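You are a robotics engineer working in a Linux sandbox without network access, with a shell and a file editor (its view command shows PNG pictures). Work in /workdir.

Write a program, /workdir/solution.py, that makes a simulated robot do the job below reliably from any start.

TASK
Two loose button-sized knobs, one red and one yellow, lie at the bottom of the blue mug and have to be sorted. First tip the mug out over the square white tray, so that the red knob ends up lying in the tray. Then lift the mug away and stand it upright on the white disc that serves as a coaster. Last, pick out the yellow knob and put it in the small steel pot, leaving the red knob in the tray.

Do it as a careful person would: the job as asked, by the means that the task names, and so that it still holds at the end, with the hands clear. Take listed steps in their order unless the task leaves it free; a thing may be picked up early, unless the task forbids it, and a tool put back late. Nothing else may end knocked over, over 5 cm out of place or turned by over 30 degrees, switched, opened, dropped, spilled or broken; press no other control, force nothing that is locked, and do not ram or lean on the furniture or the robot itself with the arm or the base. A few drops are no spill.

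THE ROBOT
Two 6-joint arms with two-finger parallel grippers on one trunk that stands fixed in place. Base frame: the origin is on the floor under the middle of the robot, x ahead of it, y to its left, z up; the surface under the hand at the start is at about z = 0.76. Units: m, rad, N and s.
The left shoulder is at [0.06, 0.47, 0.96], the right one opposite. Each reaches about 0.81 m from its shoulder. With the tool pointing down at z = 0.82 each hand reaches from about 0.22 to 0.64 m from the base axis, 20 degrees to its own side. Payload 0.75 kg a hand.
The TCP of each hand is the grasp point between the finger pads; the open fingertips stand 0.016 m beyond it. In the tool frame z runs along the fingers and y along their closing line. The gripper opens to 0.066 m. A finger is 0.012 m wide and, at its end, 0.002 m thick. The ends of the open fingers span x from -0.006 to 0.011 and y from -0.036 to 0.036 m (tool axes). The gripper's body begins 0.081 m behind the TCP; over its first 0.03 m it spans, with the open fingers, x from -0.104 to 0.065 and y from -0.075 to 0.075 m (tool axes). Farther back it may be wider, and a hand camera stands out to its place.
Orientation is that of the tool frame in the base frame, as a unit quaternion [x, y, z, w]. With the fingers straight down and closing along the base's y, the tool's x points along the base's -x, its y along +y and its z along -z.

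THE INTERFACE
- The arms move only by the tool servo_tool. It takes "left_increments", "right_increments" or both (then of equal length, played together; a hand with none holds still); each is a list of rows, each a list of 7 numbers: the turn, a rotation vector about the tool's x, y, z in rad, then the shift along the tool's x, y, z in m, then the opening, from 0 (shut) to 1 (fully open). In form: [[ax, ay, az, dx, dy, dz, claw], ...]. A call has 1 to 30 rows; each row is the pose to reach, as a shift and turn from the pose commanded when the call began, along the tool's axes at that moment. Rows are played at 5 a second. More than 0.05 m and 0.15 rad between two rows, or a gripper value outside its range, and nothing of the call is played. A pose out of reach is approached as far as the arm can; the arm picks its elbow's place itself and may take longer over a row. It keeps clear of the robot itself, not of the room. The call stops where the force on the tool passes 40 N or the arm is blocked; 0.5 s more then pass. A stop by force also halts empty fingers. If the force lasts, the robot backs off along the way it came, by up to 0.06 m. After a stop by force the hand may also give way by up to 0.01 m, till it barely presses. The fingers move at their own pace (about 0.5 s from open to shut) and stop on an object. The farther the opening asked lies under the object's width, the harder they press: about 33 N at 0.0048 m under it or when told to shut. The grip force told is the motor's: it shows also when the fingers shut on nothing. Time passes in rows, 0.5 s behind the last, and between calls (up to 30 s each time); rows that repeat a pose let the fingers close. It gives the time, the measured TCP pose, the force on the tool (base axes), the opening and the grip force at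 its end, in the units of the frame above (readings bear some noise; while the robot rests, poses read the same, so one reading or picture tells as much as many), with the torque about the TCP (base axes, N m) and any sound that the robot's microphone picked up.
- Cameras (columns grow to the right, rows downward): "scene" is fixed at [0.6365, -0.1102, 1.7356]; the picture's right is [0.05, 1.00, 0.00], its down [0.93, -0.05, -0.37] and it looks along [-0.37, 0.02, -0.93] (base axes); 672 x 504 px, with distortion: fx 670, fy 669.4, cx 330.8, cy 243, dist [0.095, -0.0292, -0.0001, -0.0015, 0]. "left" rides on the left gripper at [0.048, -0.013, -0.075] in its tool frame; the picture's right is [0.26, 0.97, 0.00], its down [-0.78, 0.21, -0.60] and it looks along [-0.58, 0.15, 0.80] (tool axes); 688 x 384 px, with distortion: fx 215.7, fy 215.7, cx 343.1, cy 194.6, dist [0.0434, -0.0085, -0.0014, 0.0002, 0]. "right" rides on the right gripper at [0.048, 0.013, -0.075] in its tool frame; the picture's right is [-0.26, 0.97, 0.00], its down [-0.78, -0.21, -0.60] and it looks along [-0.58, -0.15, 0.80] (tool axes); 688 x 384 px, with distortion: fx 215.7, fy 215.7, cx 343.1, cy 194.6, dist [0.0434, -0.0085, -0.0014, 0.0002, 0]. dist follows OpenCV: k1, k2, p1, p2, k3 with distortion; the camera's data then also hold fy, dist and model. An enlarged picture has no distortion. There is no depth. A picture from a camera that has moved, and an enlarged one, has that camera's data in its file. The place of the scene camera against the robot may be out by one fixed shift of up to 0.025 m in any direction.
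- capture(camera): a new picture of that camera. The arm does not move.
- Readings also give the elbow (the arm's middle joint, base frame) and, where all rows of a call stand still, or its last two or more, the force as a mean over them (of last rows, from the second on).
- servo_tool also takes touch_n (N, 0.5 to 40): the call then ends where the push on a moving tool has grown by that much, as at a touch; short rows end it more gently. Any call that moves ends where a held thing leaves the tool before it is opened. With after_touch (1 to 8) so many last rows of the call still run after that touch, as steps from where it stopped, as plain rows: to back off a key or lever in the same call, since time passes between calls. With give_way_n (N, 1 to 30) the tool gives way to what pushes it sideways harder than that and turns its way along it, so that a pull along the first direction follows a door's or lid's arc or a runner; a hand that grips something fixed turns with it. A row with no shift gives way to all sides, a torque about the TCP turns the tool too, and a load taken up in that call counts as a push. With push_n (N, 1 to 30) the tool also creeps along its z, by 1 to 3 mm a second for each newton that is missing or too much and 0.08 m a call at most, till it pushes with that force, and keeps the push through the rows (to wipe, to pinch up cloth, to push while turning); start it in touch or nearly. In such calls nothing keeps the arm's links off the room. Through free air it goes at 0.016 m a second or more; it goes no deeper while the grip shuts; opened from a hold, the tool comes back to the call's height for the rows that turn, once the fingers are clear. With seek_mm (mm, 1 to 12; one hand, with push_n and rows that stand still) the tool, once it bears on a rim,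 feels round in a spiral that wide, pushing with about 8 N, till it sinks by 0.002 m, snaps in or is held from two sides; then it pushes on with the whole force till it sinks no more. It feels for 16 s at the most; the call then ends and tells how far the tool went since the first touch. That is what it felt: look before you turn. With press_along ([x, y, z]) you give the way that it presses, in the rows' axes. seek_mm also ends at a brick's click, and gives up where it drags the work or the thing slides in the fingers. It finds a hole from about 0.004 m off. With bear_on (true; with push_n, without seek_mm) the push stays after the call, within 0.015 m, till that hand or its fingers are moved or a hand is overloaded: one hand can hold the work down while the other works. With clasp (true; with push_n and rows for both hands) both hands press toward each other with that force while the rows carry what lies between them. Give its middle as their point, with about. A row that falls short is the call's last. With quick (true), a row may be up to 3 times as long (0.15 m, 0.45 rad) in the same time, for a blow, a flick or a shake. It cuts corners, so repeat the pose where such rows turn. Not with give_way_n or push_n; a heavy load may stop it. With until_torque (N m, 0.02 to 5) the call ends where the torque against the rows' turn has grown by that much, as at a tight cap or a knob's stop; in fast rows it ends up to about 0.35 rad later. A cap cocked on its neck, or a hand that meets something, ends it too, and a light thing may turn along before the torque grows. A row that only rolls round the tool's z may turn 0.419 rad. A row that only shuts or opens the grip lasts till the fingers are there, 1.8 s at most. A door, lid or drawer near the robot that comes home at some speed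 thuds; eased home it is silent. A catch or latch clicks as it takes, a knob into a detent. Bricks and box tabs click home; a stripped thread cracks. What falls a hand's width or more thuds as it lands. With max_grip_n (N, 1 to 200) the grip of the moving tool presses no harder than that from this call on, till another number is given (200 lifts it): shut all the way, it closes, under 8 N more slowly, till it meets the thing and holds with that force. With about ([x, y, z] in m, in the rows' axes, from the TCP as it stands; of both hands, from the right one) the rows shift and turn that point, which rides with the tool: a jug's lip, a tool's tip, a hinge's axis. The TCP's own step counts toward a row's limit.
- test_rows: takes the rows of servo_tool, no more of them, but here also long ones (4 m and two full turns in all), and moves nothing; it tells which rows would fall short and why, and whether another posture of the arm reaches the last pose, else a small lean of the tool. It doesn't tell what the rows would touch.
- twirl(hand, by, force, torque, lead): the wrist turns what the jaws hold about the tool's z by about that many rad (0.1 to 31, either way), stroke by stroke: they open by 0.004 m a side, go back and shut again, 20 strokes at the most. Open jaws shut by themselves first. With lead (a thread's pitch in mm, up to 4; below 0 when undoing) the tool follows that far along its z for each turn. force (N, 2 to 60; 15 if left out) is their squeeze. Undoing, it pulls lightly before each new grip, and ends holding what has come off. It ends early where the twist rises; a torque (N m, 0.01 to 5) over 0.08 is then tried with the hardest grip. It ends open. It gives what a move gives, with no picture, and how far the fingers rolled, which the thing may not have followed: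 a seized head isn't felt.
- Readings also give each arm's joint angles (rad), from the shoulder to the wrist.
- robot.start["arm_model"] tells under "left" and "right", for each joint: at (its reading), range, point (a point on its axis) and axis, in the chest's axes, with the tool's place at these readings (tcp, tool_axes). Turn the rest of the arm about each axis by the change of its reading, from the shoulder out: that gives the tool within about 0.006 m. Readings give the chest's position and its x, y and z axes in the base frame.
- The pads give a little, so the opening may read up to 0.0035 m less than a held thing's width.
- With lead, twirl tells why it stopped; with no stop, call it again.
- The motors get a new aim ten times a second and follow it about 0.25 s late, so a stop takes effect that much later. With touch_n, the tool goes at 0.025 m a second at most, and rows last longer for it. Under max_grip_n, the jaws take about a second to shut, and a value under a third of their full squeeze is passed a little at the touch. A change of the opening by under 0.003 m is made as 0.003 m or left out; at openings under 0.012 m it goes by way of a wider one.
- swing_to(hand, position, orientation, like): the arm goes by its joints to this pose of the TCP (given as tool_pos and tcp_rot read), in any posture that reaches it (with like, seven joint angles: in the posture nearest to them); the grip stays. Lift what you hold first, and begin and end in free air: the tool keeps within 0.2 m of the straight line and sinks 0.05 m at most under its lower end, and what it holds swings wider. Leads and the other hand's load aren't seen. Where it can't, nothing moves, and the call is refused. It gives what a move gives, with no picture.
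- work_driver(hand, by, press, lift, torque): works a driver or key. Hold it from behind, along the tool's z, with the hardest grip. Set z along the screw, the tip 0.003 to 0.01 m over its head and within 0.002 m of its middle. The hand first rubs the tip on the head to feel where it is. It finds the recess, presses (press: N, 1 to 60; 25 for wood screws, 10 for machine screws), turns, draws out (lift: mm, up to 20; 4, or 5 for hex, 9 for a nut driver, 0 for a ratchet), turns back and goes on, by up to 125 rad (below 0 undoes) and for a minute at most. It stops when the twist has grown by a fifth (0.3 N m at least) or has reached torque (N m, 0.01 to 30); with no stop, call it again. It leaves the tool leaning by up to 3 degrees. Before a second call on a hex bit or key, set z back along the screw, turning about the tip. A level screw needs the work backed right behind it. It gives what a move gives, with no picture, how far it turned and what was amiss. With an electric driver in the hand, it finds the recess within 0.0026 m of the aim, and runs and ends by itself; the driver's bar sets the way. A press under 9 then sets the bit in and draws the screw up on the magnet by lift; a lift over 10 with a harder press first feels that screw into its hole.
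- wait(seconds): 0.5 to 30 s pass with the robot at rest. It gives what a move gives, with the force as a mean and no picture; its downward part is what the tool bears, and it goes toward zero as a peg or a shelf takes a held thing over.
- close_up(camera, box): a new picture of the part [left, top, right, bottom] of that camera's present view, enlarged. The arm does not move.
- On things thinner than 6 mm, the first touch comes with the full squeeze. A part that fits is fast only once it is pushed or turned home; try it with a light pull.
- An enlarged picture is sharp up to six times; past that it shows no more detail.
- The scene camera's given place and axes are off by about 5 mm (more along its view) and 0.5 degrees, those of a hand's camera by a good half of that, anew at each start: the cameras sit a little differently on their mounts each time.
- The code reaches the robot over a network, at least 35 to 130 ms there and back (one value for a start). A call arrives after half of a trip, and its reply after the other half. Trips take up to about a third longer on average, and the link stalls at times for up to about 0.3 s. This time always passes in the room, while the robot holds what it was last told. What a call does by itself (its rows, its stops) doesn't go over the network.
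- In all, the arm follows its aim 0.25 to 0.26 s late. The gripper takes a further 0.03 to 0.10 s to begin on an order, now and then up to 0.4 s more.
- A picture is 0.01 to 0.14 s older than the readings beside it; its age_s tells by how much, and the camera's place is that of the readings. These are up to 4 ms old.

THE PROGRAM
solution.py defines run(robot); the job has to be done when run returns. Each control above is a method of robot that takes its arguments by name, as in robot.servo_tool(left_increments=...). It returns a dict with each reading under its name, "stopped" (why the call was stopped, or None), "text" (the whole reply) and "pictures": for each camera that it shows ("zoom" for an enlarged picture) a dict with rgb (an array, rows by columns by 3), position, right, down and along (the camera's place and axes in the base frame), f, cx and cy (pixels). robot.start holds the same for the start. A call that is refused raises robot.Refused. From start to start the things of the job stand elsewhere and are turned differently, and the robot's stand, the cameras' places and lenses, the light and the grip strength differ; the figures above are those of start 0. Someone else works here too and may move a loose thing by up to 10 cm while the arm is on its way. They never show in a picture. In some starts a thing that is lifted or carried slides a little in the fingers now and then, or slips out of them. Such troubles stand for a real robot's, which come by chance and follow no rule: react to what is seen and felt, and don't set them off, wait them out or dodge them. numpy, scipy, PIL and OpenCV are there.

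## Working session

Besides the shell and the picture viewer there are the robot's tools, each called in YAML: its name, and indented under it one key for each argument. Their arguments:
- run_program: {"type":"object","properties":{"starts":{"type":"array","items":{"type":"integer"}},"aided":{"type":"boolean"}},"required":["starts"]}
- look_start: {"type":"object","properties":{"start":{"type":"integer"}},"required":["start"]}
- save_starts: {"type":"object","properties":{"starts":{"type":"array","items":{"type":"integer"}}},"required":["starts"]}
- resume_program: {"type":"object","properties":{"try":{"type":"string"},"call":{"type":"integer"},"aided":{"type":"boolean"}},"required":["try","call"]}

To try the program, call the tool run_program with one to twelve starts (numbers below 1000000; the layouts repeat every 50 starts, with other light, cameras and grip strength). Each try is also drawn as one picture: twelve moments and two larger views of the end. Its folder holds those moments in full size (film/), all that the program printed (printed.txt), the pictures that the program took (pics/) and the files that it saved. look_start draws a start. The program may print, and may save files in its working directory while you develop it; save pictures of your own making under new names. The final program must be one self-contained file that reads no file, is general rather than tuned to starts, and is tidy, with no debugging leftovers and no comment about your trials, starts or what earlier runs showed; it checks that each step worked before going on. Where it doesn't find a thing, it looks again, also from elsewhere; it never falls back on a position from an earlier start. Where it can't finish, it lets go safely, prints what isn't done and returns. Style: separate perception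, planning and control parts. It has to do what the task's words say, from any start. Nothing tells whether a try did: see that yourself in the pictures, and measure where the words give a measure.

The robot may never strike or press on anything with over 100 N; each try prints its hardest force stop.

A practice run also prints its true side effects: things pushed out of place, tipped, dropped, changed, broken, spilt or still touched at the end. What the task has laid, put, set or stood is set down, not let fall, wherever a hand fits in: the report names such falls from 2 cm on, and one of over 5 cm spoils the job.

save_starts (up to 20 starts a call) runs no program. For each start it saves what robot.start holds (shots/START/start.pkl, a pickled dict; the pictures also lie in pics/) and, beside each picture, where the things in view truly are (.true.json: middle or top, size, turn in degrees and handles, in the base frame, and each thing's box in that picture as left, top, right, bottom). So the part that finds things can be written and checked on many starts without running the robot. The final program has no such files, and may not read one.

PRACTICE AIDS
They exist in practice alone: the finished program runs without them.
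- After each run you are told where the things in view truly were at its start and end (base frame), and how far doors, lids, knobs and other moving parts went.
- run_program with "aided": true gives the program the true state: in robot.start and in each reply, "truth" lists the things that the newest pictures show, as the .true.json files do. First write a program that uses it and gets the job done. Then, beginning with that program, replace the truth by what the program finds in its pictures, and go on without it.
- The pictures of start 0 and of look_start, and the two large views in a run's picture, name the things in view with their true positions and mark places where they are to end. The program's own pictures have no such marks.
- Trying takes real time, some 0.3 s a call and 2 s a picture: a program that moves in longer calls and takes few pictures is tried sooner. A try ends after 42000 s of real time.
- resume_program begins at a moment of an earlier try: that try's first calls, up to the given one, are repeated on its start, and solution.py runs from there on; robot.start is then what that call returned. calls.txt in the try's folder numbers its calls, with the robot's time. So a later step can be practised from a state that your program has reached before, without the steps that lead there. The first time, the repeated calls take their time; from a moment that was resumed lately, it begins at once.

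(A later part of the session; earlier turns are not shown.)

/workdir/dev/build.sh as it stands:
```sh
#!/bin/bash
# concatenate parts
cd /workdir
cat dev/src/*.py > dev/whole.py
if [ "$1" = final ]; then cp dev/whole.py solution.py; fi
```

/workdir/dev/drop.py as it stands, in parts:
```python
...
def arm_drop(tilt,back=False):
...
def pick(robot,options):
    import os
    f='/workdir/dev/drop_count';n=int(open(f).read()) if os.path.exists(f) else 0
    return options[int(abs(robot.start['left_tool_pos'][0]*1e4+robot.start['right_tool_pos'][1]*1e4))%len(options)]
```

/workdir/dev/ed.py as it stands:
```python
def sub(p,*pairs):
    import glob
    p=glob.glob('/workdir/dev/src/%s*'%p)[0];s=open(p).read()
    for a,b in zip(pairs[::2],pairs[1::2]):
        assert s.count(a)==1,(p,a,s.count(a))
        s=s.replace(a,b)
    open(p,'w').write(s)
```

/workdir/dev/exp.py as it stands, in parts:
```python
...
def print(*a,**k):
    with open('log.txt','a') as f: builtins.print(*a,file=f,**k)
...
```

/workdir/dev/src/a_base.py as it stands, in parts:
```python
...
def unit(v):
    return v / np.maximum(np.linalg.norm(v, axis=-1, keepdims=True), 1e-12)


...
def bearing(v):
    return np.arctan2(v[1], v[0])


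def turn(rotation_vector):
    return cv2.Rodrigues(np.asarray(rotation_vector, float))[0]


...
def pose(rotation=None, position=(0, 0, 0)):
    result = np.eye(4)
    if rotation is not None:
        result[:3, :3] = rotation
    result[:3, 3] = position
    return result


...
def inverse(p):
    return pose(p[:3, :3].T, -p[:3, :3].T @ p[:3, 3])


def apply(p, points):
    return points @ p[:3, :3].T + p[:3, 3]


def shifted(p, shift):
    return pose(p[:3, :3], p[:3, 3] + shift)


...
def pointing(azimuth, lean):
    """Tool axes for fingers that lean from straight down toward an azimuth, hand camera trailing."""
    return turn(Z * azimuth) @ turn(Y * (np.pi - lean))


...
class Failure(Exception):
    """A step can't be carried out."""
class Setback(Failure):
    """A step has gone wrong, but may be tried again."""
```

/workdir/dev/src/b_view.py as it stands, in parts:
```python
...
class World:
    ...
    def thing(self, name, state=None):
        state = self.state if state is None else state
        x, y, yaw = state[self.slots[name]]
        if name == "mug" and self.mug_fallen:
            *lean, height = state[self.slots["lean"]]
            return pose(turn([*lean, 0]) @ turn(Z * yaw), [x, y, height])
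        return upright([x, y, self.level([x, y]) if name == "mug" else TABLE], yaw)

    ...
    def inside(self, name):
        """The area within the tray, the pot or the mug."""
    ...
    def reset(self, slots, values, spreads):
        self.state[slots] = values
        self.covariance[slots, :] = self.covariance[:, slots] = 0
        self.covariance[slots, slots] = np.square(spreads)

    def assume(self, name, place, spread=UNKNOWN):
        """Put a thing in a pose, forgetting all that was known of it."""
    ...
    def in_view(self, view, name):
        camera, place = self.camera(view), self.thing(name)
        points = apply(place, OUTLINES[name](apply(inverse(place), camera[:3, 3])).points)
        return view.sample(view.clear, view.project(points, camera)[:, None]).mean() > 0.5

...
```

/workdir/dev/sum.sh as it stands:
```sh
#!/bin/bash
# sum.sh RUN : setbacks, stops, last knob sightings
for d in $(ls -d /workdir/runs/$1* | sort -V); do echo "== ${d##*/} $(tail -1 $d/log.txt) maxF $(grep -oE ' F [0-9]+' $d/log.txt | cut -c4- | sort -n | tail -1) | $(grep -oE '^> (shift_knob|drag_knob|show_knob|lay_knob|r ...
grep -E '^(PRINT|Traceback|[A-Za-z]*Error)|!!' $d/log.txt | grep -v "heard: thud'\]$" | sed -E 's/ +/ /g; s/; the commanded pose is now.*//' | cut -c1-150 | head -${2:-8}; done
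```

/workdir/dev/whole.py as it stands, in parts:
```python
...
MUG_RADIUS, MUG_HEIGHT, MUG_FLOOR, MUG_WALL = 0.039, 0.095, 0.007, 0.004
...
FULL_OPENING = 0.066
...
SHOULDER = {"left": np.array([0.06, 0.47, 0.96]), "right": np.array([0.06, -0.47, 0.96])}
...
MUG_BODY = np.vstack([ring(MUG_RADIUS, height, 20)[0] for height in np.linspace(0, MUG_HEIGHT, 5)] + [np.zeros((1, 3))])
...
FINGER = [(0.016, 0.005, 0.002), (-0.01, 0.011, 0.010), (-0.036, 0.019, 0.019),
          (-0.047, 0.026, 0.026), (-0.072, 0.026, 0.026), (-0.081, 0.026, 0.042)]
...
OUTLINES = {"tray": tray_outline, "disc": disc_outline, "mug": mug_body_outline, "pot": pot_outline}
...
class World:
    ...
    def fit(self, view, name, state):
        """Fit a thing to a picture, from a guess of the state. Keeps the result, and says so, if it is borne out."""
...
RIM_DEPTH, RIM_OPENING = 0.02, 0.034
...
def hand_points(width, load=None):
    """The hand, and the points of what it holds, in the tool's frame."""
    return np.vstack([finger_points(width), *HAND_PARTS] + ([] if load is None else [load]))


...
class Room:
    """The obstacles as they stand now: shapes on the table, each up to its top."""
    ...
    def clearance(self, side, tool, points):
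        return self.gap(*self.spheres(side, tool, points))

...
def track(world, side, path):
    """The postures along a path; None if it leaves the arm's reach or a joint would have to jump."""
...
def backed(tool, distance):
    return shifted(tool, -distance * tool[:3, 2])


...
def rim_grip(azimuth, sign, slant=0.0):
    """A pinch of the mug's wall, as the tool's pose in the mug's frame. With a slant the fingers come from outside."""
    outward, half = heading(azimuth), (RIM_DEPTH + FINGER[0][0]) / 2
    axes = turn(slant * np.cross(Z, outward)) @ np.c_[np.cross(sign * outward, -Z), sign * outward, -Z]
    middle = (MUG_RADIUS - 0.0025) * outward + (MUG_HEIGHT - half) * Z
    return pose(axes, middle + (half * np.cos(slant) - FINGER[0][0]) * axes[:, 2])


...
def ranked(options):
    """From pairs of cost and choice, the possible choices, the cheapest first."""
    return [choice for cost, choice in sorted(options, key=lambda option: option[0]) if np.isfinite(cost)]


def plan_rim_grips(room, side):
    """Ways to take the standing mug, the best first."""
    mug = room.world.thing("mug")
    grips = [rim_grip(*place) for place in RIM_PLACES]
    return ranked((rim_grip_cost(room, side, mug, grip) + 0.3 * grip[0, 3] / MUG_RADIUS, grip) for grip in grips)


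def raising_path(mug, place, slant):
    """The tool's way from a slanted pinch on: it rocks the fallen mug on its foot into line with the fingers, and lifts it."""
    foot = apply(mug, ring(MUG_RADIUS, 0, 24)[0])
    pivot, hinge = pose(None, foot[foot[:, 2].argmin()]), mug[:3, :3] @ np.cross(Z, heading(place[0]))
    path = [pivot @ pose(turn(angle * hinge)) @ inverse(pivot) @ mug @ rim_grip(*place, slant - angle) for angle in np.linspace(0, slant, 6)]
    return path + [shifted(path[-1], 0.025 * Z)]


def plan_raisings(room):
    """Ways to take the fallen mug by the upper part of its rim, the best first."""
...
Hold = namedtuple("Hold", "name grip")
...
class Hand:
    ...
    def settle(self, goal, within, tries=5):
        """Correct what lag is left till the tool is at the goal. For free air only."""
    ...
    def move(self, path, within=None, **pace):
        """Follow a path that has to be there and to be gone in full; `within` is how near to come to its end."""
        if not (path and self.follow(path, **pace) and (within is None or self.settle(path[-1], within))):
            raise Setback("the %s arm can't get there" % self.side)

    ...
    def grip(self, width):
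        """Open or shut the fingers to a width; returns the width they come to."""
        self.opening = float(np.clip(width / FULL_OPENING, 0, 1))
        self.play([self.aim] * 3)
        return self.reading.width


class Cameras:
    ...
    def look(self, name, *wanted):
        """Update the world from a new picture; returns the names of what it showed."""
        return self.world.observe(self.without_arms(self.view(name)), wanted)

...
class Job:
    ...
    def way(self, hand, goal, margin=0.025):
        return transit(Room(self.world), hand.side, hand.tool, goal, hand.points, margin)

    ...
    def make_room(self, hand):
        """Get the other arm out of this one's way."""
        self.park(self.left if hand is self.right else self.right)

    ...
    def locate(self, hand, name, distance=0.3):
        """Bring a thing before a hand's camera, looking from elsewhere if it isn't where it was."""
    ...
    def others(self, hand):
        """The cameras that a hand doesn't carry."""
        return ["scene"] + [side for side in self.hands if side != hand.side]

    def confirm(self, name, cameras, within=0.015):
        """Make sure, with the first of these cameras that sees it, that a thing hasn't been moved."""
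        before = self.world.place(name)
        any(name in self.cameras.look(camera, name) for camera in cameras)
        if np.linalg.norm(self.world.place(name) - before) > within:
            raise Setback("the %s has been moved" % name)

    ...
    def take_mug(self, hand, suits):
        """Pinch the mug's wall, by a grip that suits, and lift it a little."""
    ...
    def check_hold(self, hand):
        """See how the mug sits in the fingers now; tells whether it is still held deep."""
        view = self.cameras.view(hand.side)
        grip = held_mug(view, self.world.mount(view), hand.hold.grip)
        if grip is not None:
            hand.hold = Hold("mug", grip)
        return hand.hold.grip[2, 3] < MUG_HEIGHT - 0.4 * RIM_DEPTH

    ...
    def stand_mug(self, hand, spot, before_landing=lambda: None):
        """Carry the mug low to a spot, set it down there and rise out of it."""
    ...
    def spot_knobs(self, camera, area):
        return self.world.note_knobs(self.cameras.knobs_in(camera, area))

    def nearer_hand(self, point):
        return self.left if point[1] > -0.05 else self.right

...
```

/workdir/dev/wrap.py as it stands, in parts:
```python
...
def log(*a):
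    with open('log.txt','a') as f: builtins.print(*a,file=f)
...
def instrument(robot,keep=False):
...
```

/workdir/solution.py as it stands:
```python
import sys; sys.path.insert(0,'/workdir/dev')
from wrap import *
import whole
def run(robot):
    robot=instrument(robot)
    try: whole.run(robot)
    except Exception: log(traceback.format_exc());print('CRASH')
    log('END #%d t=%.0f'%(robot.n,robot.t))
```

```bash
cd /workdir; cat > /tmp/e1.py <<'EOF'
import sys; sys.path.insert(0,'/workdir/dev')
from ed import sub
sub('b_',
'''for slide in np.arange(-5, 11) * 0.002]''','''for slide in np.arange(-5, 16) * 0.002]''',
'''        lean = unit(np.cross(Z, place[:3, 2])) * np.arccos(min(1.0, place[2, 2]))
        self.reset(self.slots[name], [*place[:2, 3], bearing(turn(-lean) @ place[:3, 0])], spread)
        if name == "mug":
            self.reset(self.slots["lean"], [*lean[:2], place[2, 3]] if np.linalg.norm(lean) > 0.1 else 0, self.LEAN)
''','''        lean = unit(np.cross(Z, place[:3, 2])) * np.arccos(min(1.0, place[2, 2]))
        if name == "mug":
            self.mouth_evidence *= self.thing(name)[:2, 2] @ place[:2, 2]
            self.reset(self.slots["lean"], [*lean[:2], place[2, 3]] if np.linalg.norm(lean) > 0.1 else 0, self.LEAN)
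        self.reset(self.slots[name], [*place[:2, 3], bearing(turn(-lean) @ place[:3, 0])], spread)
''',
'''                if name == "mug":
                    trial.handle_known, trial.mouth_evidence = False, 0.0
                if trial.fit(view, name, trial.state):
''','''                trial.handle_known &= name != "mug"
                if trial.fit(view, name, trial.state) and (name != "mug" or trial.in_view(view, name)):
''',
'''            self.mouth_evidence *= -1
            self.assume("mug", other)
''','''            self.assume("mug", other)
''',
'''        camera, place = self.camera(view), self.thing(name)
        points = apply(place, OUTLINES[name](apply(inverse(place), camera[:3, 3])).points)
''','''        camera, place = self.camera(view), self.thing(name)
        points = apply(place, MUG_BODY if name == "mug" else OUTLINES[name](Z).points)
''')
sub('c_',
'''def plan_handover(room):''','''def plan_swivels(room):
    """Ways to turn the fallen mug's mouth toward an arm, with open fingers pressed astride it: the side and the path."""
    mug, options = room.world.thing("mug"), []
    middle = apply(mug, MUG_HEIGHT / 2 * Z)
    tips = middle + np.sqrt(MUG_RADIUS ** 2 - (FULL_OPENING / 2) ** 2) * Z
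    inward = (room.world.place("tray") - middle) * [1, 1, 0]
    inward *= min(1.0, 0.03 / np.linalg.norm(inward))
    for side, angle, about_face, lean in itertools.product(SHOULDER, (1.2, -1.2), (0, np.pi), (0, 0.3, -0.3, 0.6, -0.6)):
        path = [backed(pose(pointing(bearing(mug[:3, 2]) + about_face + share * angle, lean), tips + share * inward), FINGER[0][0])
                for share in np.linspace(0, 1, 7)]
        joints = track(room.world, side, [backed(path[0], 0.05)] + path)
        if joints and min(room.clearance(side, tool, hand_points(FULL_OPENING)) for tool in path) > 0.005:
            facing = max(unit(shoulder - middle) @ turn(Z * angle) @ mug[:3, 2] for shoulder in SHOULDER.values())
            options.append((lean ** 2 + max(map(strain, joints)) - 3 * facing, (side, path)))
    return ranked(options)


def plan_handover(room):''')
sub('e_',
'''        handle_seen = name != "mug"
''','''        turn_seen = name != "mug"
''',
'''            handle_seen |= "handle" in seen
            if not (name in seen and handle_seen):
                for other in self.others(hand):
                    handle_seen |= "handle" in self.cameras.look(other, *({name} - seen))
            if name in seen and handle_seen and''','''            turn_seen |= "turn" in seen
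            if not (name in seen and turn_seen):
                for other in self.others(hand):
                    turn_seen |= "turn" in self.cameras.look(other, *({name} - seen))
            if name in seen and turn_seen and''',
'''        self.way_back = []

    def work''','''        self.way_back = []
        self.mug_tipped = False

    def work''',
'''                    self.stand_mug(hand, plan_handover(Room(self.world)))
                else:''','''                    self.set_mug_aside(hand)
                else:''',
'''        self.close_in(hand, grip)
        tool = self.world.thing("mug") @ grip
        hand.move([tool], step=0.012)
        hand.settle(tool, 0.003, tries=2)
        if not 0.002 < hand.grip(0) < 0.009:
            hand.grip(RIM_OPENING)
            raise Setback("the fingers missed the mug's wall")
        self.world.known.discard("mug")
        hand.hold = Hold("mug", grip)
        hand.move([backed(tool, 0.03)], step=0.008)

    def mug_grip(self, hand, suits):
        room = Room(self.world, without=["mug"])
        return next((grip for grip in plan_rim_grips(room, hand.side) if suits(room, grip)), None)

    def close_in(self, hand, grip):
        """Come down to just over the mug's rim, watching that it stays where it was."""
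        planned = self.world.thing("mug")
        hand.opening = RIM_OPENING / FULL_OPENING
''','''        tool = self.close_in(hand, grip, RIM_OPENING)
        if not 0.002 < hand.grip(0) < 0.009:
            hand.grip(RIM_OPENING)
            raise Setback("the fingers missed the mug's wall")
        self.take_up_mug(hand, grip)
        hand.move([backed(tool, 0.03)], step=0.008)

    def take_up_mug(self, hand, grip):
        self.world.known.discard("mug")
        self.world.mug_handled = True
        hand.hold = Hold("mug", grip)

    def mug_grip(self, hand, suits):
        room = Room(self.world, without=["mug"])
        grips = [] if self.world.mug_fallen else plan_rim_grips(room, hand.side)
        return next((grip for grip in grips if suits(room, grip)), None)

    def close_in(self, hand, grip, opening):
        """Bring the fingers astride the mug's wall, watching that it stays where it was. Returns the tool's pose."""
        planned = self.world.thing("mug")
        hand.opening = opening / FULL_OPENING
''',
'''np.linalg.norm(shift[3:]) > 0.02 or abs(shift[2]) > 0.3:
                raise Setback("the mug is not where it was")
        hand.move([backed(self.world.thing("mug") @ grip, 0.05)], 0.0025)
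''','''np.linalg.norm(shift[3:]) > 0.02 or np.linalg.norm(shift[:3]) > 0.3:
                raise Setback("the mug is not where it was")
        tool = self.world.thing("mug") @ grip
        hand.move([backed(tool, 0.05)], 0.0025)
        hand.move([tool], step=0.012)
        hand.settle(tool, 0.003, tries=2)
        return tool
''',
'''        return hand.hold.grip[2, 3] < MUG_HEIGHT - 0.4 * RIM_DEPTH
''','''        return grip is not None and grip[2, 3] < MUG_HEIGHT - 0.4 * RIM_DEPTH
''',
'''    def hold_mug(self, suits=lambda room, grip: True):
        """Have the mug in the left hand. If that can't reach it, the right hand first brings it nearer."""
        if self.left.hold:
            return
        if self.right.hold or self.mug_grip(self.left, suits) is None:
            if not self.right.hold:
                self.take_mug(self.right, lambda room, grip: True)
            self.confirm("tray", self.others(self.right), np.inf)
            self.stand_mug(self.right, plan_handover(Room(self.world)), lambda: self.confirm("tray", self.others(self.right)))
        self.take_mug(self.left, suits)
''','''    def set_mug_aside(self, hand):
        """Stand the held mug on a free spot that both hands reach."""
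        cameras = self.others(hand)
        self.confirm("tray", cameras, np.inf)
        for camera in cameras if self.mug_tipped else []:
            self.spot_knobs(camera, lambda: self.world.inside("tray"))
        self.stand_mug(hand, plan_handover(Room(self.world)), lambda: self.confirm("tray", cameras))

    def raise_mug(self):
        """Take the fallen mug by its rim and stand it up. If no hand reaches its mouth, turn that round instead."""
        options = plan_raisings(Room(self.world, without=["mug"]))
        if not options:
            return self.swivel_mug()
        side, place, slant, opening = options[0]
        hand = self.hands[side]
        self.make_room(hand)
        self.close_in(hand, rim_grip(*place, slant), opening)
        path = raising_path(self.world.thing("mug"), place, slant)
        self.take_up_mug(hand, rim_grip(*place))
        hand.grip(0)
        hand.move(path, step=0.006)
        self.set_mug_aside(hand)

    def swivel_mug(self):
        options = plan_swivels(Room(self.world, without=["mug"]))
        if not options:
            raise Failure("the fallen mug can't be reached")
        side, path = options[0]
        hand = self.hands[side]
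        self.make_room(hand)
        hand.opening = 1.0
        hand.move(self.way(hand, backed(path[0], 0.05)), 0.003)
        self.confirm("mug", [side])
        hand.move([shifted(tool, -0.012 * Z) for tool in path], step=0.008, angle=0.06)
        hand.move([shifted(path[-1], 0.05 * Z)], step=0.012)
        motion = path[-1] @ inverse(path[0])
        self.world.assume("mug", motion @ self.world.thing("mug"))

    def recover_mug(self):
        """See where the mug has got to, and stand it up if it has fallen over."""
        for _ in range(5):
            self.locate(self.nearer_hand(self.world.place("mug")), "mug")
            if not self.world.mug_fallen:
                return
            self.raise_mug()
        raise Failure("the mug can't be stood up")

    def hold_mug(self, suits=lambda room, grip: True):
        """Have the mug in the left hand. If that can't reach it, the right hand first brings it nearer."""
        if self.left.hold:
            return
        if self.world.mug_handled and not self.right.hold:
            self.recover_mug()
        if self.right.hold or self.mug_grip(self.left, suits) is None:
            if not self.right.hold:
                self.take_mug(self.right, lambda room, grip: True)
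            self.set_mug_aside(self.right)
        self.take_mug(self.left, suits)

    def ask_for_new_grip(self, hand):
        self.set_mug_aside(hand)
        raise Setback("the mug needs a new grip")
''',
'''            self.stand_mug(hand, plan_handover(Room(self.world)))
            raise Setback("the mug needs a new grip")
        lining_up, tilting, beyond = plan
        hand.move(lining_up, step=0.02, angle=0.1)
        self.confirm("tray", self.others(hand))
''','''            self.ask_for_new_grip(hand)
        lining_up, tilting, beyond = plan
        hand.move(lining_up, step=0.02, angle=0.1)
        self.confirm("tray", self.others(hand))
        if not self.check_hold(hand):
            self.ask_for_new_grip(hand)
        self.mug_tipped = True
''',
'''        return "mug" in self.world.known and np.hypot(*(self.world.place("mug") - self.world.place("disc"))[:2]) < 0.014
''','''        world = self.world
        return "mug" in world.known and not world.mug_fallen and np.hypot(*(world.place("mug") - world.place("disc"))[:2]) < 0.014
''')
EOF
python3 /tmp/e1.py && dev/build.sh && python3 dev/t_fallen.py 023_start52 023_start53 023_start56 023_start59 021_start14 2>&1 | cut -c1-170
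```

```text
start52 #55 s 6s c [ 0.399 -0.079  0.815] dir    8 tilt  88 h 25.6/12.3 ev 2.2 blue 36/36 True
start52 #56 r 5s 
start52 #57 l 6s 
start52 #59 l 0s c [ 0.394 -0.08   0.801] dir    8 tilt  89 h 1.7/2.4 ev 2.8 blue 20/24 True
start52 #61 l 1s c [ 0.395 -0.079  0.802] dir    8 tilt  87 h 3.4/5.7 ev 3.6 blue 32/35 True
start52 #63 l 4s c [ 0.391 -0.084  0.797] dir    5 tilt  93 h 1.0/2.7 ev 3.3 blue 23/23 True
start52 #65 l 1s c [ 0.394 -0.078  0.804] dir    9 tilt  87 h 2.7/2.0 ev 4.6 blue 32/32 True
start52 #68 r 1s c [ 0.394 -0.078  0.806] dir    9 tilt  86 h 0.0/0.0 ev 5.8 blue 29/33 True
start52 #70 r 5s 
start52 #72 r 1s c [ 0.395 -0.08   0.806] dir    9 tilt  87 h 3.5/0.7 ev 7.5 blue 30/32 True
start52 #74 r 5s 
[]
start53 #81 s 6s c [ 0.374 -0.038  0.811] dir  151 tilt  88 h 13.7/4.7 ev 1.5 blue 34/40 True
start53 #82 r 1s c [ 0.375 -0.038  0.807] dir  151 tilt  90 h 0.5/0.3 ev 1.5 blue 31/33 True
start53 #83 l 1s c [ 0.375 -0.037  0.804] dir  151 tilt  90 h 7.7/4.4 ev 3.3 blue 27/30 True
start53 #85 l 0s c [ 0.375 -0.037  0.804] dir  151 tilt  89 h 7.4/8.6 ev 3.1 blue 28/30 True
start53 #87 l 1s c [ 0.375 -0.038  0.802] dir  151 tilt  89 h 8.6/3.8 ev 5.1 blue 27/30 True
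start53 #89 l 0s c [ 0.375 -0.038  0.802] dir  151 tilt  89 h 5.1/7.2 ev 4.7 blue 30/30 True
start53 #91 l 1s c [ 0.375 -0.038  0.801] dir  151 tilt  89 h 9.0/3.5 ev 6.9 blue 27/30 True
start53 #94 r 1s c [ 0.375 -0.038  0.802] dir  151 tilt  89 h 8.3/3.7 ev 7.6 blue 30/31 True
start53 #96 r 1s c [ 0.377 -0.038  0.802] dir  151 tilt  89 h 1.0/1.5 ev 7.5 blue 31/31 True
start53 #98 r 1s c [ 0.376 -0.038  0.802] dir  151 tilt  88 h 8.3/3.6 ev 8.3 blue 30/31 True
start53 #100 r 1s c [ 0.376 -0.038  0.802] dir  151 tilt  88 h 8.1/5.0 ev 8.8 blue 31/31 True
[('left', 240, 28), ('right', 240, 28), ('left', 255, 28), ('right', 240, 28), ('right', 225, 28), ('left', 240, 37)]
start56 #58 s 6s c [ 0.356 -0.109  0.828] dir  175 tilt  87 h 14.1/7.1 ev 0.9 blue 32/36 False
start56 #59 r 1s c [ 0.352 -0.112  0.804] dir  176 tilt  88 h 11.5/7.5 ev 2.8 blue 36/36 True
start56 #60 l 1s c [ 0.352 -0.112  0.803] dir  176 tilt  89 h 0.6/0.3 ev 3.5 blue 32/36 True
start56 #62 l 4s 
start56 #64 l 4s 
start56 #66 l 3s 
start56 #68 l 3s 
start56 #71 r 3s 
start56 #73 r 1s c [ 0.354 -0.111  0.804] dir  176 tilt  88 h 3.6/5.3 ev 3.2 blue 30/30 True
start56 #75 r 3s 
start56 #77 r 2s c [ 0.355 -0.111  0.804] dir  176 tilt  88 h 2.4/4.0 ev 3.0 blue 28/30 True
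[('right', 120, 37), ('right', 105, 37), ('right', 105, 37), ('right', 135, 37), ('left', 135, 37), ('right', 120, 37)]
start59 #61 s 7s c [ 0.402 -0.055  0.813] dir   40 tilt  88 h 22.1/8.5 ev 2.3 blue 35/36 True
start59 #62 r 6s 
start59 #63 l 1s c [ 0.4   -0.056  0.804] dir   40 tilt  88 h 4.4/3.4 ev 2.5 blue 29/30 True
start59 #65 l 0s c [ 0.4   -0.056  0.805] dir   41 tilt  87 h 4.5/3.9 ev 2.6 blue 35/36 True
start59 #67 l 1s c [ 0.398 -0.056  0.804] dir   41 tilt  86 h 14.1/12.5 ev 4.1 blue 31/34 True
start59 #69 l 1s c [ 0.398 -0.056  0.804] dir   41 tilt  86 h 4.6/3.6 ev 4.2 blue 32/36 True
start59 #71 l 0s c [ 0.398 -0.056  0.804] dir   41 tilt  86 h 16.1/13.0 ev 6.0 blue 32/35 True
start59 #74 r 1s c [ 0.398 -0.057  0.804] dir   41 tilt  86 h 9.6/3.6 ev 7.0 blue 32/32 True
start59 #76 r 1s c [ 0.398 -0.058  0.804] dir   41 tilt  86 h 9.0/5.8 ev 8.7 blue 32/33 True
start59 #78 r 1s c [ 0.397 -0.058  0.804] dir   41 tilt  86 h 8.7/5.4 ev 10.5 blue 28/28 True
start59 #80 r 1s c [ 0.397 -0.059  0.803] dir   41 tilt  86 h 2.0/3.1 ev 11.5 blue 31/32 True
[('left', 90, 37), ('left', 90, 37), ('left', 75, 37), ('left', 75, 37), ('left', 90, 46), ('left', 90, 46)]
start14 #56 l 5s c [ 0.275 -0.037  0.825] dir  121 tilt  64 h 2.6/2.2 ev 1.8 blue 24/24 True
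start14 #57 s 0s c [ 0.276 -0.042  0.818] dir  121 tilt  65 h 14.7/7.0 ev 3.3 blue 36/36 True
start14 #58 r 2s c [ 0.275 -0.042  0.818] dir  121 tilt  65 h 1.0/0.9 ev 3.8 blue 36/36 True
start14 #60 l 1s c [ 0.275 -0.042  0.817] dir  121 tilt  65 h 0.4/0.1 ev 5.5 blue 29/29 True
start14 #61 s 0s c [ 0.275 -0.042  0.817] dir  121 tilt  65 h 19.4/8.3 ev 7.7 blue 36/36 True
start14 #62 r 1s c [ 0.275 -0.042  0.817] dir  121 tilt  65 h 0.8/0.6 ev 8.2 blue 36/36 True
start14 #64 l 0s c [ 0.275 -0.042  0.817] dir  121 tilt  65 h 5.6/4.2 ev 10.1 blue 28/32 True
start14 #65 s 0s c [ 0.275 -0.042  0.817] dir  121 tilt  65 h 3.2/4.4 ev 10.3 blue 23/24 True
start14 #66 r 1s c [ 0.275 -0.042  0.817] dir  121 tilt  65 h 1.2/0.8 ev 10.8 blue 34/36 True
start14 #68 l 3s 
start14 #69 s 0s c [ 0.274 -0.042  0.817] dir  121 tilt  65 h 19.3/8.2 ev 12.8 blue 36/36 True
start14 #70 r 1s c [ 0.275 -0.042  0.817] dir  121 tilt  65 h 0.7/0.5 ev 13.3 blue 36/36 True
start14 #72 l 1s c [ 0.275 -0.041  0.817] dir  121 tilt  65 h 0.0/0.0 ev 14.9 blue 24/25 True
start14 #73 s 0s c [ 0.274 -0.042  0.817] dir  121 tilt  65 h 19.6/8.5 ev 16.9 blue 36/36 True
start14 #74 r 0s c [ 0.275 -0.042  0.817] dir  121 tilt  65 h 0.8/0.5 ev 17.4 blue 36/36 True
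start14 #76 l 0s c [ 0.275 -0.042  0.817] dir  121 tilt  65 h 13.2/8.8 ev 19.8 blue 23/29 True
start14 #77 s 0s c [ 0.274 -0.042  0.817] dir  121 tilt  65 h 19.7/8.6 ev 21.8 blue 36/36 True
start14 #78 r 1s c [ 0.275 -0.042  0.817] dir  121 tilt  65 h 1.1/0.4 ev 22.3 blue 36/36 True
[('left', 210, 9), ('right', 210, 28), ('right', 210, 28), ('left', 210, 18), ('right', 225, 37), ('right', 225, 37)]
```

```bash
cd /workdir; cat > dev/drv_drop.py <<'EOF'
import sys; sys.path.insert(0,'/workdir/dev')
from wrap import *
import whole,drop
def run(robot):
    o=drop.pick(robot,[(45,False),(60,False),(72,False),(104,False),(70,True),(55,True)])
    robot=instrument(robot);log('option',o);drop.arm_drop(*o)
    try: whole.run(robot)
    except Exception: log(traceback.format_exc());print('CRASH')
    log('END #%d t=%.0f'%(robot.n,robot.t))
EOF
cp dev/drv_drop.py solution.py; sed -i 's/(shift_knob|drag_knob|show_knob|lay_knob|right_mug)/(shift_knob|drag_knob|show_knob|lay_knob|raise_mug|swivel_mug|ask_for_new_grip)/' dev/sum.sh
```

```text
(no output)
```

run_program:
  starts: [52,53,56,59,60,61]
  aided: true

```text
start 52: the program ran to its end; ended at 435 s after 195 calls; force stops 0; side effects: tea mug tipped; picture: runs/024_start52/film.png
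truly, at the start (base frame, m): mug middle [0.338, -0.292, 0.807], turned 69.0 degrees; badge tub middle [0.37, -0.09, 0.775], turned -90.0 degrees; spare knob middle [0.328, -0.319, 0.775], turned 69.0 degrees; badge tub top [0.37, -0.09, 0.763], turned -90.0 degrees; blank disc middle [0.43, 0.12, 0.761], turned -90.0 degrees; spare knob middle [0.336, -0.299, 0.775], turned 69.0 degrees; cleaning pot middle [0.331, 0.274, 0.803], turned 168.0 degrees; mixer sixth channel fader middle [0.554, -0.335, 0.829], slid to 0.0 (shut 0.0, open 0.066); mixer main fader middle [0.62, -0.418, 0.829], slid to 0.066 (shut 0.0, open 0.066); drum machine first step key middle [0.529, -0.546, 0.808], slid to -0.0 (shut 0.0, open 0.003); cassette recorder stop key middle [0.53, 0.043, 0.819], slid to -0.0 (shut 0.0, open 0.003); mixer fourth channel fader middle [0.554, -0.227, 0.829], slid to 0.0 (shut 0.0, open 0.066); cassette recorder forward key middle [0.53, 0.074, 0.819], slid to -0.0 (shut 0.0, open 0.003); cassette recorder rewind key middle [0.53, 0.105, 0.819], slid to -0.0 (shut 0.0, open 0.003); cassette recorder play key middle [0.53, 0.136, 0.819], slid to -0.0 (shut 0.0, open 0.003); drum machine second step key middle [0.529, -0.582, 0.808], slid to -0.0 (shut 0.0, open 0.003)
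truly, at the end (base frame, m): mug middle [0.364, -0.124, 0.795], turned -174.0 degrees; badge tub middle [0.37, -0.099, 0.775], turned -89.0 degrees; spare knob middle [0.394, -0.146, 0.78], turned -164.0 degrees; badge tub top [0.37, -0.099, 0.763], turned -89.0 degrees; blank disc middle [0.43, 0.12, 0.761], turned -90.0 degrees; spare knob middle [0.376, -0.147, 0.778], turned 178.0 degrees; cleaning pot middle [0.331, 0.274, 0.803], turned 168.0 degrees
truly, parts that move: mixer sixth channel fader slides from 0 (shut) to 66 (open) mm: 0 at the start, 0 to 0 on the way, 0 at the end; mixer main fader slides from 0 (shut) to 66 (open) mm: 66 at the start, 66 to 66 on the way, 66 at the end; drum machine first step key slides from 0 (shut) to 3 (open) mm: -0 at the start, -0 to -0 on the way, -0 at the end; cassette recorder stop key slides from 0 (shut) to 3 (open) mm: -0 at the start, -0 to -0 on the way, -0 at the end; mixer fourth channel fader slides from 0 (shut) to 66 (open) mm: 0 at the start, 0 to 0 on the way, 0 at the end; cassette recorder forward key slides from 0 (shut) to 3 (open) mm: -0 at the start, -0 to -0 on the way, -0 at the end; cassette recorder rewind key slides from 0 (shut) to 3 (open) mm: -0 at the start, -0 to -0 on the way, -0 at the end; cassette recorder play key slides from 0 (shut) to 3 (open) mm: -0 at the start, -0 to -0 on the way, -0 at the end

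start 53: the program ran to its end; ended at 338 s after 175 calls; force stops 0; side effects: tea mug tipped; picture: runs/024_start53/film.png
truly, at the start (base frame, m): mug middle [0.444, -0.315, 0.807], turned 145.0 degrees; badge tub middle [0.355, -0.048, 0.775], turned 87.0 degrees; spare knob middle [0.468, -0.331, 0.775], turned 145.0 degrees; badge tub top [0.355, -0.048, 0.763], turned 87.0 degrees; blank disc middle [0.43, 0.241, 0.761], turned -89.0 degrees; spare knob middle [0.45, -0.319, 0.775], turned 145.0 degrees; cleaning pot middle [0.273, 0.147, 0.803], turned -177.0 degrees; cassette recorder stop key middle [0.53, 0.093, 0.819], slid to -0.0 (shut 0.0, open 0.003); cassette recorder forward key middle [0.53, 0.124, 0.819], slid to -0.0 (shut 0.0, open 0.003); cassette recorder rewind key middle [0.53, 0.155, 0.819], slid to -0.0 (shut 0.0, open 0.003); cassette recorder play key middle [0.53, 0.186, 0.819], slid to -0.0 (shut 0.0, open 0.003); mixer sixth channel fader middle [0.554, -0.285, 0.829], slid to 0.0 (shut 0.0, open 0.066); cassette recorder record key middle [0.53, 0.217, 0.819], slid to -0.0 (shut 0.0, open 0.003); mixer fifth channel fader middle [0.554, -0.231, 0.829], slid to 0.0 (shut 0.0, open 0.066); cassette recorder level knob middle [0.583, 0.099, 0.825], turned to 135.0 degrees (shut 0.0, open 270.0); mixer second channel fader middle [0.554, -0.069, 0.829], slid to 0.0 (shut 0.0, open 0.066)
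truly, at the end (base frame, m): mug middle [0.449, -0.131, 0.829], turned 68.0 degrees; badge tub middle [0.358, -0.049, 0.775], turned 87.0 degrees; spare knob middle [0.432, -0.137, 0.78], turned 28.0 degrees; badge tub top [0.358, -0.049, 0.763], turned 87.0 degrees; blank disc middle [0.43, 0.241, 0.761], turned -89.0 degrees; spare knob middle [0.446, -0.124, 0.784], turned 87.0 degrees; cleaning pot middle [0.273, 0.147, 0.803], turned -177.0 degrees
truly, parts that move: cassette recorder stop key slides from 0 (shut) to 3 (open) mm: -0 at the start, -0 to -0 on the way, -0 at the end; cassette recorder forward key slides from 0 (shut) to 3 (open) mm: -0 at the start, -0 to -0 on the way, -0 at the end; cassette recorder rewind key slides from 0 (shut) to 3 (open) mm: -0 at the start, -0 to -0 on the way, -0 at the end; cassette recorder play key slides from 0 (shut) to 3 (open) mm: -0 at the start, -0 to -0 on the way, -0 at the end; mixer sixth channel fader slides from 0 (shut) to 66 (open) mm: 0 at the start, 0 to 0 on the way, 0 at the end; cassette recorder record key slides from 0 (shut) to 3 (open) mm: -0 at the start, -0 to -0 on the way, -0 at the end; mixer fifth channel fader slides from 0 (shut) to 66 (open) mm: 0 at the start, 0 to 0 on the way, 0 at the end; cassette recorder level knob turns from 0 (shut) to 270 (open) degrees: 135 at the start, 135 to 135 on the way, 135 at the end

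start 56: the program ran to its end; ended at 315 s after 194 calls; force stops 0; side effects: none; picture: runs/024_start56/film.png
truly, at the start (base frame, m): mug middle [0.353, -0.292, 0.807], turned 55.0 degrees; badge tub middle [0.371, -0.072, 0.775], turned 92.0 degrees; spare knob middle [0.337, -0.316, 0.775], turned 55.0 degrees; badge tub top [0.371, -0.072, 0.763], turned 92.0 degrees; blank disc middle [0.43, 0.17, 0.761], turned -90.0 degrees; spare knob middle [0.349, -0.298, 0.775], turned 55.0 degrees; cleaning pot middle [0.31, 0.291, 0.803], turned -168.0 degrees; cassette recorder stop key middle [0.53, 0.093, 0.819], slid to -0.0 (shut 0.0, open 0.003); cassette recorder forward key middle [0.53, 0.124, 0.819], slid to -0.0 (shut 0.0, open 0.003); cassette recorder rewind key middle [0.53, 0.155, 0.819], slid to -0.0 (shut 0.0, open 0.003); mixer second channel fader middle [0.554, -0.069, 0.829], slid to 0.0 (shut 0.0, open 0.066); cassette recorder play key middle [0.53, 0.186, 0.819], slid to -0.0 (shut 0.0, open 0.003); mixer first channel fader middle [0.587, -0.015, 0.829], slid to 0.033 (shut 0.0, open 0.066); cassette recorder level knob middle [0.583, 0.099, 0.825], turned to 135.0 degrees (shut 0.0, open 270.0); mixer fifth channel fader middle [0.554, -0.231, 0.829], slid to 0.0 (shut 0.0, open 0.066); mixer sixth channel fader middle [0.554, -0.285, 0.829], slid to 0.0 (shut 0.0, open 0.066)
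truly, at the end (base frame, m): mug middle [0.439, 0.184, 0.809], turned 80.0 degrees; badge tub middle [0.372, -0.073, 0.775], turned 92.0 degrees; spare knob middle [0.359, -0.071, 0.772], turned -8.0 degrees; badge tub top [0.372, -0.073, 0.763], turned 92.0 degrees; blank disc middle [0.43, 0.17, 0.761], turned -90.0 degrees; spare knob middle [0.309, 0.29, 0.773], turned -172.0 degrees; cleaning pot middle [0.31, 0.291, 0.803], turned -168.0 degrees
truly, parts that move: cassette recorder stop key slides from 0 (shut) to 3 (open) mm: -0 at the start, -0 to -0 on the way, -0 at the end; cassette recorder forward key slides from 0 (shut) to 3 (open) mm: -0 at the start, -0 to -0 on the way, -0 at the end; cassette recorder rewind key slides from 0 (shut) to 3 (open) mm: -0 at the start, -0 to -0 on the way, -0 at the end; mixer second channel fader slides from 0 (shut) to 66 (open) mm: 0 at the start, 0 to 0 on the way, 0 at the end; cassette recorder play key slides from 0 (shut) to 3 (open) mm: -0 at the start, -0 to -0 on the way, -0 at the end; mixer first channel fader slides from 0 (shut) to 66 (open) mm: 33 at the start, 33 to 33 on the way, 33 at the end; cassette recorder level knob turns from 0 (shut) to 270 (open) degrees: 135 at the start, 135 to 135 on the way, 135 at the end; mixer fifth channel fader slides from 0 (shut) to 66 (open) mm: 0 at the start, 0 to 0 on the way, 0 at the end

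start 59: the program ran to its end; ended at 460 s after 244 calls; force stops 0; side effects: none; picture: runs/024_start59/film.png
truly, at the start (base frame, m): mug middle [0.462, -0.264, 0.807], turned -103.0 degrees; badge tub middle [0.359, -0.031, 0.775], turned -2.0 degrees; spare knob middle [0.468, -0.236, 0.775], turned -103.0 degrees; badge tub top [0.359, -0.031, 0.763], turned -2.0 degrees; blank disc middle [0.43, 0.22, 0.761], turned -90.0 degrees; spare knob middle [0.464, -0.258, 0.775], turned -103.0 degrees; cleaning pot middle [0.306, 0.251, 0.803], turned -156.0 degrees; mixer fourth channel fader middle [0.554, -0.127, 0.829], slid to 0.0 (shut 0.0, open 0.066); mixer fifth channel fader middle [0.554, -0.181, 0.829], slid to 0.0 (shut 0.0, open 0.066); mixer third channel fader middle [0.554, -0.073, 0.829], slid to 0.0 (shut 0.0, open 0.066); mixer sixth channel fader middle [0.554, -0.235, 0.829], slid to 0.0 (shut 0.0, open 0.066); mixer second channel fader middle [0.554, -0.019, 0.829], slid to 0.0 (shut 0.0, open 0.066); mixer first channel fader middle [0.587, 0.035, 0.829], slid to 0.033 (shut 0.0, open 0.066); cassette recorder stop key middle [0.53, 0.143, 0.819], slid to -0.0 (shut 0.0, open 0.003); cassette recorder forward key middle [0.53, 0.174, 0.819], slid to -0.0 (shut 0.0, open 0.003); mixer fourth channel mute switch middle [0.657, -0.127, 0.827], turned to -7.0 degrees (shut -7.0, open 7.0)
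truly, at the end (base frame, m): mug middle [0.429, 0.228, 0.809], turned 105.0 degrees; badge tub middle [0.354, -0.033, 0.775], turned -3.0 degrees; spare knob middle [0.378, 0.024, 0.772], turned 148.0 degrees; badge tub top [0.354, -0.033, 0.763], turned -3.0 degrees; blank disc middle [0.43, 0.218, 0.761], turned -90.0 degrees; spare knob middle [0.284, 0.255, 0.773], turned 25.0 degrees; cleaning pot middle [0.306, 0.251, 0.803], turned -156.0 degrees
truly, parts that move: mixer fourth channel fader slides from 0 (shut) to 66 (open) mm: 0 at the start, 0 to 0 on the way, 0 at the end; mixer fifth channel fader slides from 0 (shut) to 66 (open) mm: 0 at the start, 0 to 0 on the way, 0 at the end; mixer third channel fader slides from 0 (shut) to 66 (open) mm: 0 at the start, 0 to 0 on the way, 0 at the end; mixer sixth channel fader slides from 0 (shut) to 66 (open) mm: 0 at the start, 0 to 0 on the way, 0 at the end; mixer second channel fader slides from 0 (shut) to 66 (open) mm: 0 at the start, 0 to 0 on the way, 0 at the end; mixer first channel fader slides from 0 (shut) to 66 (open) mm: 33 at the start, 33 to 33 on the way, 33 at the end; cassette recorder stop key slides from 0 (shut) to 3 (open) mm: -0 at the start, -0 to -0 on the way, -0 at the end; cassette recorder forward key slides from 0 (shut) to 3 (open) mm: -0 at the start, -0 to -0 on the way, -0 at the end

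start 60: the program ran to its end; ended at 305 s after 184 calls; force stops 0; side effects: none; picture: runs/024_start60/film.png
truly, at the start (base frame, m): mug middle [0.382, -0.313, 0.807], turned 87.0 degrees; badge tub middle [0.356, -0.048, 0.775], turned 83.0 degrees; spare knob middle [0.38, -0.342, 0.775], turned 87.0 degrees; badge tub top [0.356, -0.048, 0.763], turned 83.0 degrees; blank disc middle [0.419, 0.176, 0.761], turned 177.0 degrees; spare knob middle [0.381, -0.32, 0.775], turned 87.0 degrees; cleaning pot middle [0.289, 0.312, 0.803], turned 72.0 degrees; cassette recorder stop key middle [0.53, 0.093, 0.819], slid to -0.0 (shut 0.0, open 0.003); cassette recorder forward key middle [0.53, 0.124, 0.819], slid to -0.0 (shut 0.0, open 0.003); mixer fifth channel fader middle [0.554, -0.231, 0.829], slid to 0.0 (shut 0.0, open 0.066); cassette recorder rewind key middle [0.53, 0.155, 0.819], slid to -0.0 (shut 0.0, open 0.003); mixer second channel fader middle [0.554, -0.069, 0.829], slid to 0.0 (shut 0.0, open 0.066); mixer fourth channel fader middle [0.554, -0.177, 0.829], slid to 0.0 (shut 0.0, open 0.066); mixer sixth channel fader middle [0.554, -0.285, 0.829], slid to 0.0 (shut 0.0, open 0.066); mixer first channel fader middle [0.587, -0.015, 0.829], slid to 0.033 (shut 0.0, open 0.066); cassette recorder play key middle [0.53, 0.186, 0.819], slid to -0.0 (shut 0.0, open 0.003)
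truly, at the end (base frame, m): mug middle [0.428, 0.189, 0.809], turned 58.0 degrees; badge tub middle [0.355, -0.05, 0.775], turned 83.0 degrees; spare knob middle [0.289, 0.054, 0.772], turned -158.0 degrees; badge tub top [0.355, -0.05, 0.763], turned 83.0 degrees; blank disc middle [0.42, 0.175, 0.761], turned 177.0 degrees; spare knob middle [0.273, 0.323, 0.773], turned -71.0 degrees; cleaning pot middle [0.289, 0.312, 0.803], turned 72.0 degrees
truly, parts that move: cassette recorder stop key slides from 0 (shut) to 3 (open) mm: -0 at the start, -0 to -0 on the way, -0 at the end; cassette recorder forward key slides from 0 (shut) to 3 (open) mm: -0 at the start, -0 to -0 on the way, -0 at the end; mixer fifth channel fader slides from 0 (shut) to 66 (open) mm: 0 at the start, 0 to 0 on the way, 0 at the end; cassette recorder rewind key slides from 0 (shut) to 3 (open) mm: -0 at the start, -0 to -0 on the way, -0 at the end; mixer second channel fader slides from 0 (shut) to 66 (open) mm: 0 at the start, 0 to 0 on the way, 0 at the end; mixer fourth channel fader slides from 0 (shut) to 66 (open) mm: 0 at the start, 0 to 0 on the way, 0 at the end; mixer sixth channel fader slides from 0 (shut) to 66 (open) mm: 0 at the start, 0 to 0 on the way, 0 at the end; mixer first channel fader slides from 0 (shut) to 66 (open) mm: 33 at the start, 33 to 33 on the way, 33 at the end

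start 61: the program ran to its end; ended at 247 s after 141 calls; force stops 0; side effects: tea mug is still touched; picture: runs/024_start61/film.png
truly, at the start (base frame, m): mug middle [0.476, -0.367, 0.807], turned 54.0 degrees; badge tub middle [0.42, -0.04, 0.775], turned -90.0 degrees; spare knob middle [0.46, -0.39, 0.775], turned 54.0 degrees; badge tub top [0.42, -0.04, 0.763], turned -90.0 degrees; blank disc middle [0.48, 0.17, 0.761], turned -90.0 degrees; spare knob middle [0.472, -0.372, 0.775], turned 54.0 degrees; cleaning pot middle [0.366, 0.314, 0.803], turned -156.0 degrees; mixer sixth channel fader middle [0.604, -0.285, 0.829], slid to 0.0 (shut 0.0, open 0.066); mixer fifth channel fader middle [0.604, -0.231, 0.829], slid to 0.0 (shut 0.0, open 0.066); mixer fourth channel fader middle [0.604, -0.177, 0.829], slid to 0.0 (shut 0.0, open 0.066); drum machine first step key middle [0.579, -0.496, 0.808], slid to -0.0 (shut 0.0, open 0.003); mixer main fader middle [0.67, -0.368, 0.829], slid to 0.066 (shut 0.0, open 0.066); cassette recorder stop key middle [0.58, 0.093, 0.819], slid to -0.0 (shut 0.0, open 0.003); cassette recorder forward key middle [0.58, 0.124, 0.819], slid to -0.0 (shut 0.0, open 0.003); mixer third channel fader middle [0.604, -0.123, 0.829], slid to 0.0 (shut 0.0, open 0.066); drum machine second step key middle [0.579, -0.532, 0.808], slid to -0.0 (shut 0.0, open 0.003)
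truly, at the end (base frame, m): mug middle [0.485, -0.062, 0.844], turned -156.0 degrees; badge tub middle [0.422, -0.04, 0.775], turned -90.0 degrees; spare knob middle [0.383, -0.067, 0.773], turned -143.0 degrees; badge tub top [0.422, -0.04, 0.763], turned -90.0 degrees; blank disc middle [0.48, 0.17, 0.761], turned -90.0 degrees; spare knob middle [0.392, -0.05, 0.772], turned -13.0 degrees; cleaning pot middle [0.366, 0.314, 0.803], turned -156.0 degrees; mixer third channel fader middle [0.604, -0.123, 0.829], slid to 0.0 (shut 0.0, open 0.066); mixer fourth channel fader middle [0.604, -0.177, 0.829], slid to 0.0 (shut 0.0, open 0.066); mixer first channel fader middle [0.637, -0.015, 0.829], slid to 0.033 (shut 0.0, open 0.066); mixer fifth channel fader middle [0.604, -0.231, 0.829], slid to 0.0 (shut 0.0, open 0.066); cassette recorder stop key middle [0.58, 0.093, 0.819], slid to -0.0 (shut 0.0, open 0.003); mixer second channel mute switch middle [0.707, -0.069, 0.827], turned to -7.0 degrees (shut -7.0, open 7.0); mixer third channel mute switch middle [0.707, -0.123, 0.827], turned to -7.0 degrees (shut -7.0, open 7.0); mixer sixth channel fader middle [0.604, -0.285, 0.829], slid to 0.0 (shut 0.0, open 0.066); mixer first channel mute switch middle [0.707, -0.015, 0.827], turned to -7.0 degrees (shut -7.0, open 7.0)
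truly, parts that move: mixer sixth channel fader slides from 0 (shut) to 66 (open) mm: 0 at the start, 0 to 0 on the way, 0 at the end; mixer fifth channel fader slides from 0 (shut) to 66 (open) mm: 0 at the start, 0 to 0 on the way, 0 at the end; mixer fourth channel fader slides from 0 (shut) to 66 (open) mm: 0 at the start, 0 to 0 on the way, 0 at the end; drum machine first step key slides from 0 (shut) to 3 (open) mm: -0 at the start, -0 to -0 on the way, -0 at the end; mixer main fader slides from 0 (shut) to 66 (open) mm: 66 at the start, 66 to 66 on the way, 66 at the end; cassette recorder stop key slides from 0 (shut) to 3 (open) mm: -0 at the start, -0 to -0 on the way, -0 at the end; cassette recorder forward key slides from 0 (shut) to 3 (open) mm: -0 at the start, -0 to -0 on the way, -0 at the end; mixer third channel fader slides from 0 (shut) to 66 (open) mm: 0 at the start, 0 to 0 on the way, 0 at the end
```

```bash
cd /workdir; dev/sum.sh 024 16; grep -H 'option\|DROP' runs/024*/log.txt | cut -c6-80
```

```text
== 024_start52 END #195 t=435 maxF 32 | raise_mug raise_mug raise_mug raise_mug raise_mug raise_mug raise_mug raise_mug raise_mug raise_mug raise_mug raise_mug raise_mug raise_mug 
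 !! #63 t=100.6 stopped in row 11 (left hand): the held thing left the tool
PRINT #63 t=101 Trying again: the mug slipped from the fingers.
PRINT #75 t=131 Trying again: the mug is not where it was.
PRINT #84 t=153 Trying again: the mug is not where it was.
PRINT #93 t=176 Trying again: the mug is not where it was.
PRINT #102 t=198 Trying again: the mug is not where it was.
PRINT #111 t=221 Trying again: the mug is not where it was.
PRINT #120 t=244 Trying again: the mug is not where it was.
PRINT #129 t=266 Trying again: the mug is not where it was.
PRINT #138 t=289 Trying again: the mug is not where it was.
PRINT #147 t=312 Trying again: the mug is not where it was.
PRINT #157 t=336 Trying again: the mug is not where it was.
PRINT #166 t=359 Trying again: the mug is not where it was.
PRINT #175 t=381 Trying again: the mug is not where it was.
PRINT #184 t=404 Trying again: the mug is not where it was.
PRINT #193 t=427 Stopping: the mug is not where it was. Not done: tip the mug out over the tray; stand the mug on the disc; put the yellow knob in the
== 024_start53 END #175 t=338 maxF 29 | raise_mug raise_mug raise_mug raise_mug raise_mug raise_mug raise_mug raise_mug raise_mug raise_mug raise_mug raise_mug raise_mug raise_mug 
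PRINT #58 t=86 Trying again: the mug slipped from the fingers.
PRINT #65 t=105 Trying again: the mug is not where it was.
PRINT #73 t=121 Trying again: the mug is not where it was.
PRINT #82 t=142 Trying again: the mug is not where it was.
PRINT #91 t=162 Trying again: the mug is not where it was.
PRINT #99 t=178 Trying again: the mug is not where it was.
PRINT #107 t=194 Trying again: the mug is not where it was.
PRINT #115 t=210 Trying again: the mug is not where it was.
PRINT #123 t=226 Trying again: the mug is not where it was.
PRINT #131 t=242 Trying again: the mug is not where it was.
PRINT #139 t=258 Trying again: the mug is not where it was.
PRINT #147 t=274 Trying again: the mug is not where it was.
PRINT #156 t=295 Trying again: the mug is not where it was.
PRINT #165 t=315 Trying again: the mug is not where it was.
PRINT #173 t=331 Stopping: the mug is not where it was. Not done: tip the mug out over the tray; stand the mug on the disc; put the yellow knob in the
== 024_start56 END #194 t=315 maxF 29 | 
PRINT #58 t=102 Trying again: the mug slipped from the fingers.
PRINT #151 t=257 Trying again: the knob can't be pinched.
== 024_start59 END #244 t=460 maxF 31 | raise_mug raise_mug raise_mug raise_mug raise_mug raise_mug raise_mug 
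PRINT #57 t=88 Trying again: the mug slipped from the fingers.
PRINT #69 t=120 Trying again: the mug is not where it was.
PRINT #79 t=146 Trying again: the mug is not where it was.
PRINT #90 t=173 Trying again: the mug is not where it was.
PRINT #101 t=201 Trying again: the mug is not where it was.
PRINT #112 t=228 Trying again: the mug is not where it was.
PRINT #123 t=255 Trying again: the mug is not where it was.
== 024_start60 END #184 t=305 maxF 31 | raise_mug 
PRINT #66 t=115 Trying again: the mug slipped from the fingers.
== 024_start61 END #141 t=244 maxF 36 | ask_for_new_grip 
PRINT #65 t=92 Trying again: the mug needs a new grip.
PRINT #94 t=164 Trying again: the mug slipped from the fingers.
PRINT #135 t=244 Stopping: there is no way to set the mug down. Not done: stand the mug on the disc; put the yellow knob in the pot.
PRINT #141 t=244 The hands could not be cleared: the right arm can't get there.
024_start52/log.txt:option (60, False)
024_start52/log.txt:   DROP at tilt 61
024_start52/log.txt:   DROP: still held
024_start53/log.txt:option (60, False)
024_start53/log.txt:   DROP at tilt 61
024_start56/log.txt:option (104, False)
024_start56/log.txt:   DROP at tilt 106
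024_start59/log.txt:option (45, False)
024_start59/log.txt:   DROP at tilt 45
024_start60/log.txt:option (55, True)
024_start60/log.txt:   DROP at tilt 51
024_start61/log.txt:option (55, True)
024_start61/log.txt:   DROP at tilt 54
```

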